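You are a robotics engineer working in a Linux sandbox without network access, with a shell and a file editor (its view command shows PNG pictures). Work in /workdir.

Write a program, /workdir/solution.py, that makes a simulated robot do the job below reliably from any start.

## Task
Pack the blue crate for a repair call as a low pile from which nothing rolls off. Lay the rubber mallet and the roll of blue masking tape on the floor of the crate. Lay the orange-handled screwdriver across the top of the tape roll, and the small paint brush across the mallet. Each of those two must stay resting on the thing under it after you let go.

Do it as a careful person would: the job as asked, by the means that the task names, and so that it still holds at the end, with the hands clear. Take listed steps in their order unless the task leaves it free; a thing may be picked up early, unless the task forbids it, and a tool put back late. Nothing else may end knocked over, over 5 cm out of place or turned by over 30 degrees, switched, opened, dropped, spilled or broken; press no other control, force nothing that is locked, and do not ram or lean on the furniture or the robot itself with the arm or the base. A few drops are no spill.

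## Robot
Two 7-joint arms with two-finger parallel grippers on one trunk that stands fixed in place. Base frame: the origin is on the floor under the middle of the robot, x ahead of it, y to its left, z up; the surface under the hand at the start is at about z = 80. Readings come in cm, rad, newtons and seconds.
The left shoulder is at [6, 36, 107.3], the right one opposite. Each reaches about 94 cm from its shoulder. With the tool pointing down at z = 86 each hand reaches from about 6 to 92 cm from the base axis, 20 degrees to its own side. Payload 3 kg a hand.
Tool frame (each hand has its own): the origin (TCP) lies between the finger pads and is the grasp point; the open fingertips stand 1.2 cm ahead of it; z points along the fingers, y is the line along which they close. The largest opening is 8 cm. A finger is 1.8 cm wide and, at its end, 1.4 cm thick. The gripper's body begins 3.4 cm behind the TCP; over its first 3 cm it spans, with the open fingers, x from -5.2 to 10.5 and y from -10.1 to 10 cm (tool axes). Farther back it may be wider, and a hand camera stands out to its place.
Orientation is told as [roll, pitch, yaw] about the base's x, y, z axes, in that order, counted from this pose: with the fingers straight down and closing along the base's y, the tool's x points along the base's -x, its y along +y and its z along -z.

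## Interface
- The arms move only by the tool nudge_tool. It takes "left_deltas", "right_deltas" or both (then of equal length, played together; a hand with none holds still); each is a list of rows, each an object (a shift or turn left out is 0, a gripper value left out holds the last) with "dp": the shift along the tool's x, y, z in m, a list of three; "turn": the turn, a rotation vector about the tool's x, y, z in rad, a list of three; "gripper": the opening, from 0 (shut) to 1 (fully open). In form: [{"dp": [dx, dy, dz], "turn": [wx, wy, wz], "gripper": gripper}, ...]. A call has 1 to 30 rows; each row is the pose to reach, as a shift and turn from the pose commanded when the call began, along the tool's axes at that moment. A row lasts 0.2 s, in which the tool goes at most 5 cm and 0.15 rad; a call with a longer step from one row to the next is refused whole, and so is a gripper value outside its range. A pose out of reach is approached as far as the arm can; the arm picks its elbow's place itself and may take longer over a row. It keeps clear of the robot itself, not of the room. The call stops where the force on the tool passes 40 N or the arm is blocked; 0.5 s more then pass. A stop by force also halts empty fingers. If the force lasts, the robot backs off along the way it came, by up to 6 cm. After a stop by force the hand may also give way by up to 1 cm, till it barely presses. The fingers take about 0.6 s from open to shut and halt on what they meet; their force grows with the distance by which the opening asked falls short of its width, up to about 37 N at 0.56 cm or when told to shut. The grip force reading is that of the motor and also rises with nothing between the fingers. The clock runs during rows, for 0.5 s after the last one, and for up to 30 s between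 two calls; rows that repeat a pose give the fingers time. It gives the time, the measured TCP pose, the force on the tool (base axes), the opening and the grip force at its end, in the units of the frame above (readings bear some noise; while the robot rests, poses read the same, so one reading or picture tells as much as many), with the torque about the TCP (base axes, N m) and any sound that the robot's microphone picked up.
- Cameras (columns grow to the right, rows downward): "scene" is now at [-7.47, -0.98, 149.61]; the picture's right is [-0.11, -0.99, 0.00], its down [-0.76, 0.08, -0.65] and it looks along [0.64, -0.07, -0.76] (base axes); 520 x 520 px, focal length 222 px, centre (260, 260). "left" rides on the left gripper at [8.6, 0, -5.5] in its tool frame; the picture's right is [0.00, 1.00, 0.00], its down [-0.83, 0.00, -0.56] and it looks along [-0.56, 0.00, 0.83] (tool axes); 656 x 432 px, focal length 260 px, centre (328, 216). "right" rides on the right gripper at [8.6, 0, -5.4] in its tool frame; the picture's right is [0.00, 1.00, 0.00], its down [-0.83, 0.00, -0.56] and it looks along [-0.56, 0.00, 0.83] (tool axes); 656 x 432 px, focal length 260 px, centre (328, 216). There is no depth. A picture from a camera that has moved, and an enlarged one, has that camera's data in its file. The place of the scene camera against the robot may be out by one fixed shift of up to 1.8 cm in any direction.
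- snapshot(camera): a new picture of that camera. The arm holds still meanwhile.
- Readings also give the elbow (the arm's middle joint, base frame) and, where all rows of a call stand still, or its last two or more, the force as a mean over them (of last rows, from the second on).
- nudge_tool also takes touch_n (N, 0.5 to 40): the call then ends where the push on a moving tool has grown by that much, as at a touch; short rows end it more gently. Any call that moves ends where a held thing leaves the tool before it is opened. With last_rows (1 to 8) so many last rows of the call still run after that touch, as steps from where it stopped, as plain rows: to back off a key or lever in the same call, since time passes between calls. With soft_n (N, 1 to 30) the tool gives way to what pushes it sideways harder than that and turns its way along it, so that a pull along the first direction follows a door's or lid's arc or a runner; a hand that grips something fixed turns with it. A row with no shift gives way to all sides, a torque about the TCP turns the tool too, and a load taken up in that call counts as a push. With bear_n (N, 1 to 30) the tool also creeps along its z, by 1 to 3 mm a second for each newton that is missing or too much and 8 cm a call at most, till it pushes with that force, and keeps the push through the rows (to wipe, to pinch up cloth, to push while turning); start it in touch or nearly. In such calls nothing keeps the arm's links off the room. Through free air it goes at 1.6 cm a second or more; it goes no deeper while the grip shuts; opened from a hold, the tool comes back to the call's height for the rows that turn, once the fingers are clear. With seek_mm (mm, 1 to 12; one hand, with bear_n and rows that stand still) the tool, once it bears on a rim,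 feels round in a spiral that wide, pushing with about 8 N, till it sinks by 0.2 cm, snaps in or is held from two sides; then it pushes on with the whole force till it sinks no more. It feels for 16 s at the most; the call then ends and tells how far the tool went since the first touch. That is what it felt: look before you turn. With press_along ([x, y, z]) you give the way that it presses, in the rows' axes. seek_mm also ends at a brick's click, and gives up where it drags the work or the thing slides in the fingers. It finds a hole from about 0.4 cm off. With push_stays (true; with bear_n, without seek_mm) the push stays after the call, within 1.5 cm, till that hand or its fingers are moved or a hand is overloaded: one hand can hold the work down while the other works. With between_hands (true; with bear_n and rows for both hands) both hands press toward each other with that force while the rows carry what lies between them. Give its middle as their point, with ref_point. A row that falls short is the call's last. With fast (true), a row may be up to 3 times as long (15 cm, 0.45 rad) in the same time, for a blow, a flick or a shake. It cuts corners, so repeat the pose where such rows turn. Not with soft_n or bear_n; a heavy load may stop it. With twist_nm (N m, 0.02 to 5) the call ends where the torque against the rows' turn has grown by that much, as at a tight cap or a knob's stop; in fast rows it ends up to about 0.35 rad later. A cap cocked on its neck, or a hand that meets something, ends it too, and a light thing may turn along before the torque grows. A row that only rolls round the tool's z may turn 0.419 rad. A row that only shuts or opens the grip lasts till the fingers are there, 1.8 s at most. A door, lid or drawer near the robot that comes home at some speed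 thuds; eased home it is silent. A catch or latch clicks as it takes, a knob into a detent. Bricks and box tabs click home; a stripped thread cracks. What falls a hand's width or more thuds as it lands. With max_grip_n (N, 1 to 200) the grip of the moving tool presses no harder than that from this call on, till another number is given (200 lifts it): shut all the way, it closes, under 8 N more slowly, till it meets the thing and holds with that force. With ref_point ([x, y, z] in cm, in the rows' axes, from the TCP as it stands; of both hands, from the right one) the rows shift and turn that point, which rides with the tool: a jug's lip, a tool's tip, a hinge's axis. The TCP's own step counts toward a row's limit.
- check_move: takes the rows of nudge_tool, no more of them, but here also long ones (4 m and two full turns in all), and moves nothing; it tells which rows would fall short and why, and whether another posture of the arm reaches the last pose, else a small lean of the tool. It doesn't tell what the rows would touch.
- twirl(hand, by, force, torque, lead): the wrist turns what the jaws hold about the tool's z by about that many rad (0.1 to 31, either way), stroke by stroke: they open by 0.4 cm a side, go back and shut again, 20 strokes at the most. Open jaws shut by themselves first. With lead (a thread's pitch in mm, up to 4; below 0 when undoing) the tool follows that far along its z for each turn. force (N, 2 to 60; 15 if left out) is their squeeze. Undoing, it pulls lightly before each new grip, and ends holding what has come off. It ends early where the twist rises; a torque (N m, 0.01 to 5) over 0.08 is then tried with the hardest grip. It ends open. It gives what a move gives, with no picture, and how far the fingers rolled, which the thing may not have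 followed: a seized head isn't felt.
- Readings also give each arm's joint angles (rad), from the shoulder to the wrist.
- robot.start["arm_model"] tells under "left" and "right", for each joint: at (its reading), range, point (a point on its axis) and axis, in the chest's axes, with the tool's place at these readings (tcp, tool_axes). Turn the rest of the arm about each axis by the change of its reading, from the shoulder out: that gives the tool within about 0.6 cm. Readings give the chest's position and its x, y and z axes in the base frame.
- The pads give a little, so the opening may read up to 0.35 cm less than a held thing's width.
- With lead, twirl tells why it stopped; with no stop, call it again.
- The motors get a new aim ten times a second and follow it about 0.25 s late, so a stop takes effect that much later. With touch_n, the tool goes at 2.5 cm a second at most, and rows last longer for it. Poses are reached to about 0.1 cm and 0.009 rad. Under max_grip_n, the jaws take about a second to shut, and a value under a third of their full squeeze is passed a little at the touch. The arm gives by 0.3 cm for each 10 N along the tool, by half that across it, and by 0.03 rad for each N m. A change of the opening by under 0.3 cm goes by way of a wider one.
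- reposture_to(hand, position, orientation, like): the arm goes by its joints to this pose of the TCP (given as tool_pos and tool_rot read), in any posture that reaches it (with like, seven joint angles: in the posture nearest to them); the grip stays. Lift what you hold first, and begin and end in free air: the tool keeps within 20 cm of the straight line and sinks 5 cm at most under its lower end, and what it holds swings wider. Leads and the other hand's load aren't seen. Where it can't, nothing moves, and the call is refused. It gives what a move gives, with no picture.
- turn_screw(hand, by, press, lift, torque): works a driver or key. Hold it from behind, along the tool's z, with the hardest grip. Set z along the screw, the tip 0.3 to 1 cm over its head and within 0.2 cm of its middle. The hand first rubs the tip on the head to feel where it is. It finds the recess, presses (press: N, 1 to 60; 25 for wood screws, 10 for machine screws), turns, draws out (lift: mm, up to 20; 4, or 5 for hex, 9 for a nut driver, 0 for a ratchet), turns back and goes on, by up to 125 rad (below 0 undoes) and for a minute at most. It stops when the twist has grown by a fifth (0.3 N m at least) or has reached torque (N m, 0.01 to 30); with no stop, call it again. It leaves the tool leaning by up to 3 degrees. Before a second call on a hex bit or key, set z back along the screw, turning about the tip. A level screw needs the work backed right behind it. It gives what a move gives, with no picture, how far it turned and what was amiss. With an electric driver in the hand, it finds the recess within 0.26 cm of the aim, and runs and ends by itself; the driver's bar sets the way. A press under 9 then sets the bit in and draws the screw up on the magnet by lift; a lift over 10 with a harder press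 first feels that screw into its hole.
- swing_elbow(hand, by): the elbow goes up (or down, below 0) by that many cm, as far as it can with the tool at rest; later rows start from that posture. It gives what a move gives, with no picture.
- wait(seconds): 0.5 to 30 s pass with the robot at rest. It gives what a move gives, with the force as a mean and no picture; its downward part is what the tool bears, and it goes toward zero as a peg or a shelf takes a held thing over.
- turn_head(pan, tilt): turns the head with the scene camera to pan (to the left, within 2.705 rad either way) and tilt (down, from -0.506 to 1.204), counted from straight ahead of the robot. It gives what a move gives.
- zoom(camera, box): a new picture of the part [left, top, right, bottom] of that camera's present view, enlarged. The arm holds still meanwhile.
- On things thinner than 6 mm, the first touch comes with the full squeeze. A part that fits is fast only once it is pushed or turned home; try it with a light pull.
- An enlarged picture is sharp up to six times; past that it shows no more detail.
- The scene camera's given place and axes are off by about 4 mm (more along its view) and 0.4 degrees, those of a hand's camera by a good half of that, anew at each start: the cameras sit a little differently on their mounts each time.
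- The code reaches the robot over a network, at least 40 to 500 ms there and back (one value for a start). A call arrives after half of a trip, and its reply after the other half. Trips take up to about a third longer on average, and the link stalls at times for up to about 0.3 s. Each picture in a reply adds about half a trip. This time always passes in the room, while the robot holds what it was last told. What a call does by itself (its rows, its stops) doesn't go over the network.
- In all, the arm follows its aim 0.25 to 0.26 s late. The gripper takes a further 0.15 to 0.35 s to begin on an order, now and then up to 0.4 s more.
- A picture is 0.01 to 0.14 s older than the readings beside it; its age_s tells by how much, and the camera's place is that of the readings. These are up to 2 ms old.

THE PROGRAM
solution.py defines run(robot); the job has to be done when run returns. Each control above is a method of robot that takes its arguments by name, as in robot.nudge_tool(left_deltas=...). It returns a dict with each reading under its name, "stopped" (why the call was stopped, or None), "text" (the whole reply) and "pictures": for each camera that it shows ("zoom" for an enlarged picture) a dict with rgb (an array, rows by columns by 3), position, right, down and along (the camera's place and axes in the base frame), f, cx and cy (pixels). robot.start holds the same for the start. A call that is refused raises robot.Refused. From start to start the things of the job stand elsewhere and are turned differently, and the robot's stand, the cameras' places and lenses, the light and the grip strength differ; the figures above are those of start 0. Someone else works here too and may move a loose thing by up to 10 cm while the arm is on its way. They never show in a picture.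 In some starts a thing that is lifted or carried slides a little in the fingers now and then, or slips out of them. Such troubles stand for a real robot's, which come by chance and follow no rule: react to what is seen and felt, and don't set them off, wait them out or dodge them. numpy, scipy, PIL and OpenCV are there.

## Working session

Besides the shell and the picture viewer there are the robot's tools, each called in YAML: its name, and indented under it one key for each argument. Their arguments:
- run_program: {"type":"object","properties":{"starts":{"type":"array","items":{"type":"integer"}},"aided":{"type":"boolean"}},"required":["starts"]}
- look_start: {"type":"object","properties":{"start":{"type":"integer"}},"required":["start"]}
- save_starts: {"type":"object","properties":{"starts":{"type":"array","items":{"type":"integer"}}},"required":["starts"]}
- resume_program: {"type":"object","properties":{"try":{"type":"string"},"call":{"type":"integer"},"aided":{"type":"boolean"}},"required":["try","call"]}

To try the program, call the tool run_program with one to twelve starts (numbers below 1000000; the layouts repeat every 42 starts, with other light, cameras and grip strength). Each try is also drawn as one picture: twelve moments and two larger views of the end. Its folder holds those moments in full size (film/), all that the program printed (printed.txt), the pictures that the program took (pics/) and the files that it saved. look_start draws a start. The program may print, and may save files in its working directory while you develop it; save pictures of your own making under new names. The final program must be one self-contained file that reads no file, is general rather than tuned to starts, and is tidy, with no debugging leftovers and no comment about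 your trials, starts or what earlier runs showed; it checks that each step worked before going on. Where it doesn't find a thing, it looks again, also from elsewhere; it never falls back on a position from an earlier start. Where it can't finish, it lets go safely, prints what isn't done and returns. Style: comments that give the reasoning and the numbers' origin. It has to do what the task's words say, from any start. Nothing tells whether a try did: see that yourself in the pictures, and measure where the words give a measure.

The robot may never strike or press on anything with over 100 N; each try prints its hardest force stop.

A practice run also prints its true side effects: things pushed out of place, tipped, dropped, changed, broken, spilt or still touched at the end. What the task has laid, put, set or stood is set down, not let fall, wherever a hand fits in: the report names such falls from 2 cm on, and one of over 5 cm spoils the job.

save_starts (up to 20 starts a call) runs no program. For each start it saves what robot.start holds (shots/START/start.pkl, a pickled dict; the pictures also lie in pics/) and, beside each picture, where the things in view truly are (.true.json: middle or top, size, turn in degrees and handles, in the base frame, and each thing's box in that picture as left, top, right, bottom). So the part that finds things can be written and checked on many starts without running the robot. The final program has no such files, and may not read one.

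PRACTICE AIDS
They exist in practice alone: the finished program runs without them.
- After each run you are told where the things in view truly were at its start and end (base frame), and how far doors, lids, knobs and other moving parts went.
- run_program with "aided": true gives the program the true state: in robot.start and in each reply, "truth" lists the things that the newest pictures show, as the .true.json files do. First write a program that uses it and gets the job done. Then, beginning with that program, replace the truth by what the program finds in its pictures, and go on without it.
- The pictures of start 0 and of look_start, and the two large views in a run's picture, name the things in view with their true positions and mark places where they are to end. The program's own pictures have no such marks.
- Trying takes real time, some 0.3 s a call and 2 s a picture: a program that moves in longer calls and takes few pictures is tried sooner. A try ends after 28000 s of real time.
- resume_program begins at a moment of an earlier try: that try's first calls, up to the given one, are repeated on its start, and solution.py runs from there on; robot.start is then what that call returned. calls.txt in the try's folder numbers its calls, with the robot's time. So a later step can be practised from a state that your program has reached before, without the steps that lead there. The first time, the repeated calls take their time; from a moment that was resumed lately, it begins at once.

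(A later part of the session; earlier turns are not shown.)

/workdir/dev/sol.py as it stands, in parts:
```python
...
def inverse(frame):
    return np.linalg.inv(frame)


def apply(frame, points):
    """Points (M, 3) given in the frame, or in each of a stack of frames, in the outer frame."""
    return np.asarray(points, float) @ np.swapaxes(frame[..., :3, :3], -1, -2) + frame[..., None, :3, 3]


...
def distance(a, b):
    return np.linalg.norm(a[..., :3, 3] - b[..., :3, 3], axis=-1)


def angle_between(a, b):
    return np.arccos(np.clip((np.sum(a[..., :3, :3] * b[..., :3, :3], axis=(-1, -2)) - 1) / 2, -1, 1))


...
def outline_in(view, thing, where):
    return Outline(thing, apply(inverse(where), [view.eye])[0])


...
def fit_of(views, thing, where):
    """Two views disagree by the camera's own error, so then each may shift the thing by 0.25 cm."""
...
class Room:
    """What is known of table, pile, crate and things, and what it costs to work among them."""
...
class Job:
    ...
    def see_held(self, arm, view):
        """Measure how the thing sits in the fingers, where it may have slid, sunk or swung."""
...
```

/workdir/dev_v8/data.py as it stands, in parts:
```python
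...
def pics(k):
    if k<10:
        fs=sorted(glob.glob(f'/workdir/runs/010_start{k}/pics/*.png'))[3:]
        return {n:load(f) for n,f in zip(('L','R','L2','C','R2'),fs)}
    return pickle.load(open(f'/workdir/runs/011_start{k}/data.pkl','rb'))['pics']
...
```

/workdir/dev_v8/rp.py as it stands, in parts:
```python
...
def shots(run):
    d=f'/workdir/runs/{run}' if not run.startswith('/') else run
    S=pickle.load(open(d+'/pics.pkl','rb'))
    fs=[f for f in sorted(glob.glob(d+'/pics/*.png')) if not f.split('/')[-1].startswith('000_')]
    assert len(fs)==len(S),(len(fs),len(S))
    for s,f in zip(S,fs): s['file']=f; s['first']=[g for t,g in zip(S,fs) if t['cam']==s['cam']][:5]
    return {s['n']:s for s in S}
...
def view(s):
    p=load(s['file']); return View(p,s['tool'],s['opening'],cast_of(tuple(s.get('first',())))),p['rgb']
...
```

View /workdir/dev/o.png

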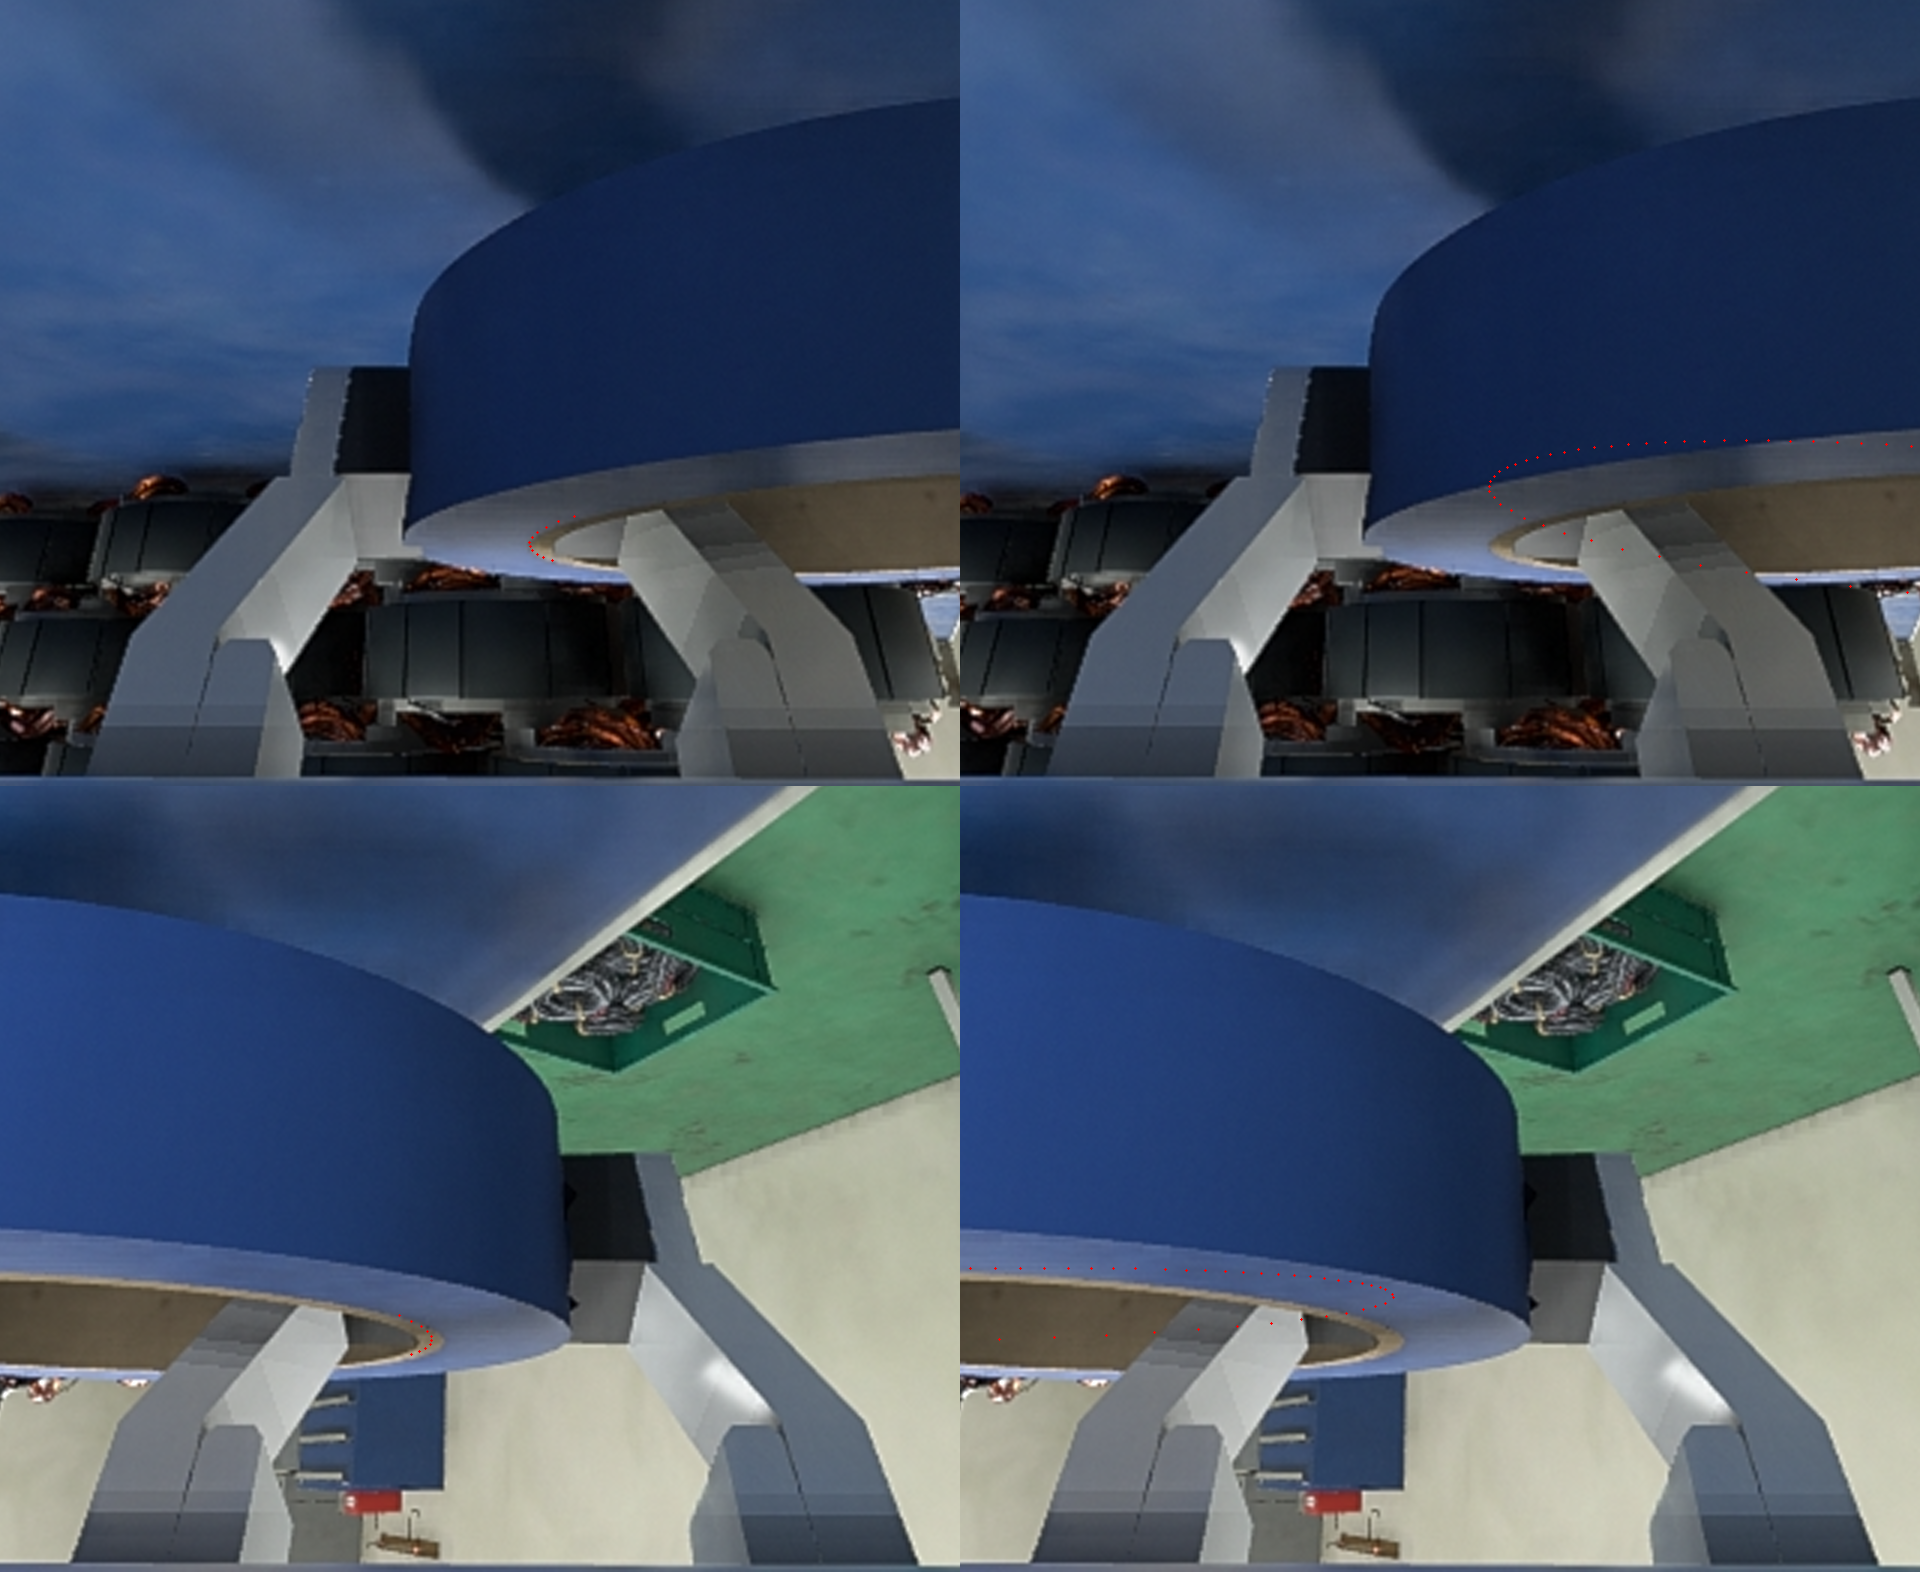

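```bash
cd /workdir/dev; cat > t33.py <<'E'
from rp import *
import sys,os,warnings
warnings.simplefilter('ignore')
def one(run):
    try: S=shots(run)
    except Exception: return []
    r=Room(); out=[]
    for n,s in S.items():
        if s['thing']!='tape': continue
        v,rgb=view(s); t=r.tape
        last=s['tool']@inverse(s['held'])
        j=Job.__new__(Job); j.room=r
        class A: pass
        a=A(); a.tool=s['tool']; a.held=s['held']; a.thing=t
        j.see_held(a,v)
        eye=apply(inverse(last),[v.eye])[0]
        f0,f1=fit_of([v],t,last),fit_of([v],t,t.pose)
        out.append((np.degrees(np.arcsin((eye[2]-1.25)/np.linalg.norm(eye-[0,0,1.25]))),run,n,len(outline_in(v,t,last).points),f0.quality,f1.quality,f1.share,np.degrees(angle_between(last,t.pose)),distance(last,t.pose)))
    return out
if __name__=='__main__':
    from multiprocessing import Pool
    runs=[os.path.basename(d) for d in sorted(glob.glob('/workdir/runs/*')) if os.path.exists(d+'/pics.pkl') and int(os.path.basename(d)[:3])>=22]
    R=sorted(x for l in Pool(2).map(one,runs) for x in l)
    print(len(R))
    for x in R:
        if x[0]<16 or x[7]>5 or x[8]>0.7 or x[5]<0.7: print('el%.0f %s %d pts%d q0 %.2f q1 %.2f/%.2f ang%.1f d%.2f'%x)
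    print(np.percentile([x[5] for x in R],[1,5,25,50]))
E
OMP_NUM_THREADS=1 PYTHONPATH=.:$PYTHONPATH python t33.py
```

```text
144
el-9 032_start56 79 pts74 q0 0.45 q1 0.55/0.56 ang0.5 d0.30
el-8 032_start56 77 pts74 q0 0.45 q1 0.40/0.58 ang1.2 d0.04
el-4 032_start56 102 pts71 q0 0.43 q1 0.49/0.60 ang2.0 d0.16
el-2 032_start56 105 pts43 q0 0.47 q1 0.47/0.61 ang0.0 d0.00
el6 032_start94 47 pts21 q0 0.62 q1 0.69/0.56 ang1.7 d0.07
el7 032_start56 99 pts21 q0 0.07 q1 0.49/0.61 ang14.4 d0.62
el7 032_start56 75 pts22 q0 0.05 q1 0.51/0.57 ang20.6 d0.76
el7 032_start94 49 pts23 q0 0.49 q1 0.53/0.57 ang0.3 d0.04
el8 032_start94 52 pts23 q0 0.72 q1 0.69/0.56 ang0.5 d0.02
el12 024_start12 86 pts39 q0 0.26 q1 0.81/0.68 ang0.6 d0.41
el12 024_start12 88 pts39 q0 0.64 q1 0.59/0.76 ang0.4 d0.06
el12 024_start12 91 pts39 q0 0.66 q1 0.66/0.78 ang0.3 d0.02
el12 029_start49 51 pts39 q0 0.36 q1 0.78/0.80 ang0.9 d0.67
el12 029_start49 48 pts39 q0 0.22 q1 0.22/0.60 ang0.0 d0.00
el13 029_start49 46 pts39 q0 0.24 q1 0.24/0.60 ang0.0 d0.00
el13 024_start11 88 pts39 q0 0.83 q1 0.84/0.61 ang1.7 d0.08
el14 024_start11 91 pts39 q0 0.83 q1 0.78/0.60 ang0.8 d0.07
el16 029_start53 112 pts40 q0 0.94 q1 0.96/0.63 ang1.9 d0.13
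el18 029_start53 87 pts41 q0 0.40 q1 0.66/0.61 ang1.3 d0.21
el18 027_start29 55 pts42 q0 0.20 q1 0.97/0.71 ang2.1 d0.73
el19 024_start18 116 pts41 q0 0.43 q1 0.67/0.79 ang0.8 d0.21
el19 024_start11 67 pts42 q0 0.64 q1 0.65/0.61 ang0.4 d0.04
el20 024_start18 118 pts43 q0 0.62 q1 0.67/0.81 ang0.6 d0.06
el25 027_start31 48 pts46 q0 0.24 q1 0.96/0.69 ang2.0 d0.72
el28 027_start31 50 pts49 q0 -0.15 q1 0.99/0.82 ang1.2 d1.32
el48 027_start31 52 pts74 q0 0.55 q1 0.96/0.78 ang19.3 d0.99
[0.31009702 0.53676887 0.81998862 0.92866169]
```

```bash
cd /workdir; for s in 89 60 62 55; do echo == $s; grep -n -A14 -E "slipped|less room" runs/032_start$s/log.txt | cut -c1-200 | head -50; done
```

```text
== 89
26:[48 116s] SETBACK the tape slipped out of the fingers
27-[48 116s] FIND tape
28-[52 128s]  crate (64.89,-17.91,80.60 y75.0 p-0.0 r0.0) 
29-[55 132s]  see tape True q0.95/1.00 n16 (76.25,13.77,81.25 y127.6 p-0.1 r-0.1) 
30-[55 132s] ADVANCE [[0.08, -0.578], [0.393, 0.25]]
31-[56 136s] PICK tape left c1.4 o4.4 tilt7 (73.38,17.49,81.56 y37.6 p-7.0 r0.1) at [0.  4.7 0.3] stop None
32-[59 145s]  see tape True q1.00/1.00 n1 (76.49,13.69,81.25 y127.4 p0.1 r-0.0) 
33-[62 152s]  see tape True q1.00/0.93 n1 (76.55,13.74,81.27 y126.7 p0.2 r-0.1) 
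34-[65 158s]  gripped 1.86 (-0.04,-4.65,-0.32 y0.5 p6.7 r0.4)
35-[67 160s]  held tape (-0.06,-4.61,-0.23 y0.5 p6.7 r0.1) open1.86 
36-[67 160s]  carry z 86 86 99 99 99 99 99 99 99 turn7 (66.16,-7.52,98.98 y44.5 p-6.7 r-0.1)
37-[69 164s]  held tape (-0.14,-4.60,-0.24 y0.4 p6.8 r0.0) open1.86 
38-[72 172s]  held tape (-0.10,-4.58,-0.23 y0.4 p7.0 r-0.1) open1.86 
39-[74 176s]    stop  [66.27, -7.49, 82.17] [-0.7, -0.4, -0.1]
40-[74 176s]  down (69.37,-10.83,81.85 y45.0 p-0.0 r0.0) dz0.07
== 60
18:[30 85s] SETBACK the mallet slipped out of the fingers
19-[30 85s] FIND mallet
20-[35 98s]  crate (67.28,-7.46,80.60 y175.2 p-0.0 r0.0) 
21-[39 110s]  see mallet True q0.84/0.93 n19 (68.48,21.60,82.08 y171.8 p-1.0 r-0.2) 
22-[39 110s] ADVANCE [[0.161, 0.281], [-0.152, -0.401]]
23-[39 110s] PICK mallet left c1.0 o5.0 tilt4 (61.06,22.66,82.51 y171.9 p-4.5 r-0.2) at [7.5 0.  0.3] stop None
24-[42 125s]  see mallet True q0.83/0.64 n1 (68.64,21.09,82.08 y172.6 p-1.9 r-0.0) 
25-[45 132s]  see mallet True q0.70/0.50 n1 (68.66,21.12,82.10 y172.4 p-3.1 r-0.0) 
26-[48 139s]  gripped 2.3 (-7.41,0.06,0.20 y-0.3 p3.4 r0.1)
27-[50 141s]  held mallet (-7.39,0.03,0.22 y-0.2 p1.5 r0.0) open2.3 
28-[50 141s]  carry z 94 94 100 100 100 100 100 100 100 100 turn19 (59.91,-8.18,100.02 y154.3 p-5.0 r-0.1)
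29-[52 145s]  held mallet (-7.40,0.00,0.21 y-0.3 p1.4 r0.0) open2.3 
30-[55 153s]  held mallet (-7.40,0.02,0.05 y-0.2 p2.8 r0.0) open2.3 
31-[57 158s]    stop  [59.92, -8.15, 83.4] [-0.4, 0.7, -4.1]
32-[57 158s]  down (66.55,-11.41,82.70 y154.1 p-3.4 r0.0) dz-0.06
== 62
13:[22 67s] SETBACK the mallet slipped out of the fingers
14-[22 67s] FIND mallet
15-[26 78s]  crate (68.55,-10.60,80.60 y90.0 p-0.0 r0.0) 
16-[29 85s]  see mallet True q0.62/1.00 n20 (76.36,20.97,81.99 y-167.4 p-2.4 r-0.0) 
17-[29 85s] ADVANCE [[0.002, -0.517], [0.384, 0.258]]
18-[30 94s] PICK mallet left c3.9 o5.0 tilt19 (70.33,19.62,82.55 y-167.4 p-12.7 r13.4) at [6.2 0.  0.3] stop None
19-[33 101s]  see mallet True q0.90/0.64 n1 (75.60,20.96,82.14 y-167.0 p-1.6 r-0.0) 
20-[36 110s]  see mallet True q0.72/0.54 n1 (75.57,20.96,82.09 y-167.2 p-2.3 r-0.2) 
21-[39 117s]  gripped 2.38 (-6.15,0.06,1.01 y-1.9 p10.3 r-13.5)
22-[41 120s]  held mallet (-6.17,0.32,0.87 y-1.9 p9.7 r-13.4) open2.37 
23-[41 120s]  carry z 100 100 100 100 100 100 100 100 100 100 100 turn56 (70.16,-16.74,100.25 y-111.7 p-13.3 r13.2)
24-[43 124s]  held mallet (-6.11,0.14,1.24 y-0.7 p12.4 r-13.1) open2.36 
25-[46 132s]  held mallet (-6.11,0.20,1.24 y-0.5 p12.2 r-13.0) open2.36 
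26-[48 137s]    stop  [70.09, -16.76, 83.19] [-1.0, 0.7, -3.4]
27-[48 137s]  down (72.55,-11.00,82.70 y-111.2 p-3.4 r-0.0) dz0.07
--
48:[86 233s] SETBACK there is less room for the hand at the screwdriver than it seemed
49-[88 237s]  crate (68.65,-10.55,80.60 y90.0 p-0.0 r0.0) 
50-[88 237s] ADVANCE [[-0.223, -0.34], [0.508, -0.131]]
51-[88 237s] STROKE screwdriver right c13.3 (93.35,-43.43,82.16 y-4.2 p-31.4 r12.5) (85.55,-43.27,82.01 y-1.9 p-22.1 r9.0)
52-[94 254s]  see screwdriver True q0.77/1.00 n1 (91.01,-41.02,81.23 y-92.9 p2.3 r-0.0) 
53-[97 265s]  ended (85.38,-43.41,81.81 y-2.1 p-22.2 r9.1)
54-[103 274s]  see screwdriver True q0.59/1.00 n1 (89.37,-40.13,81.38 y-159.5 p3.9 r0.1) 
55-[103 274s] ADVANCE [[-0.223, -0.34], [0.14, -0.332]]
56-[103 274s] PICK screwdriver right c9.5 o3.2 tilt2 (82.34,-42.76,81.48 y20.5 p-1.6 r-0.1) at [ 7.5 -0.   0.6] stop (78.50,-44.50,81.38 y-129.5 p3.9 r0.1)
57-[106 280s]  see screwdriver True q0.75/1.00 n1 (89.31,-40.27,81.29 y-159.7 p1.6 r-0.0) 
58-[109 287s]  see screwdriver True q0.80/1.00 n1 (88.98,-40.44,81.26 y-159.6 p1.6 r-0.0) 
59-[112 294s]  gripped 0.5 (7.33,-0.03,-0.42 y180.0 p2.4 r-0.3)
60-[112 294s] DRAG (78.50,-44.50,81.38 y-129.5 p3.9 r0.1)
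61-[118 308s]  see screwdriver True q0.78/1.00 n1 (78.83,-44.43,81.31 y-129.2 p2.7 r0.0) 
62-[118 308s] ADVANCE [[-0.223, -0.34], [-0.054, -0.192]]
== 55
```

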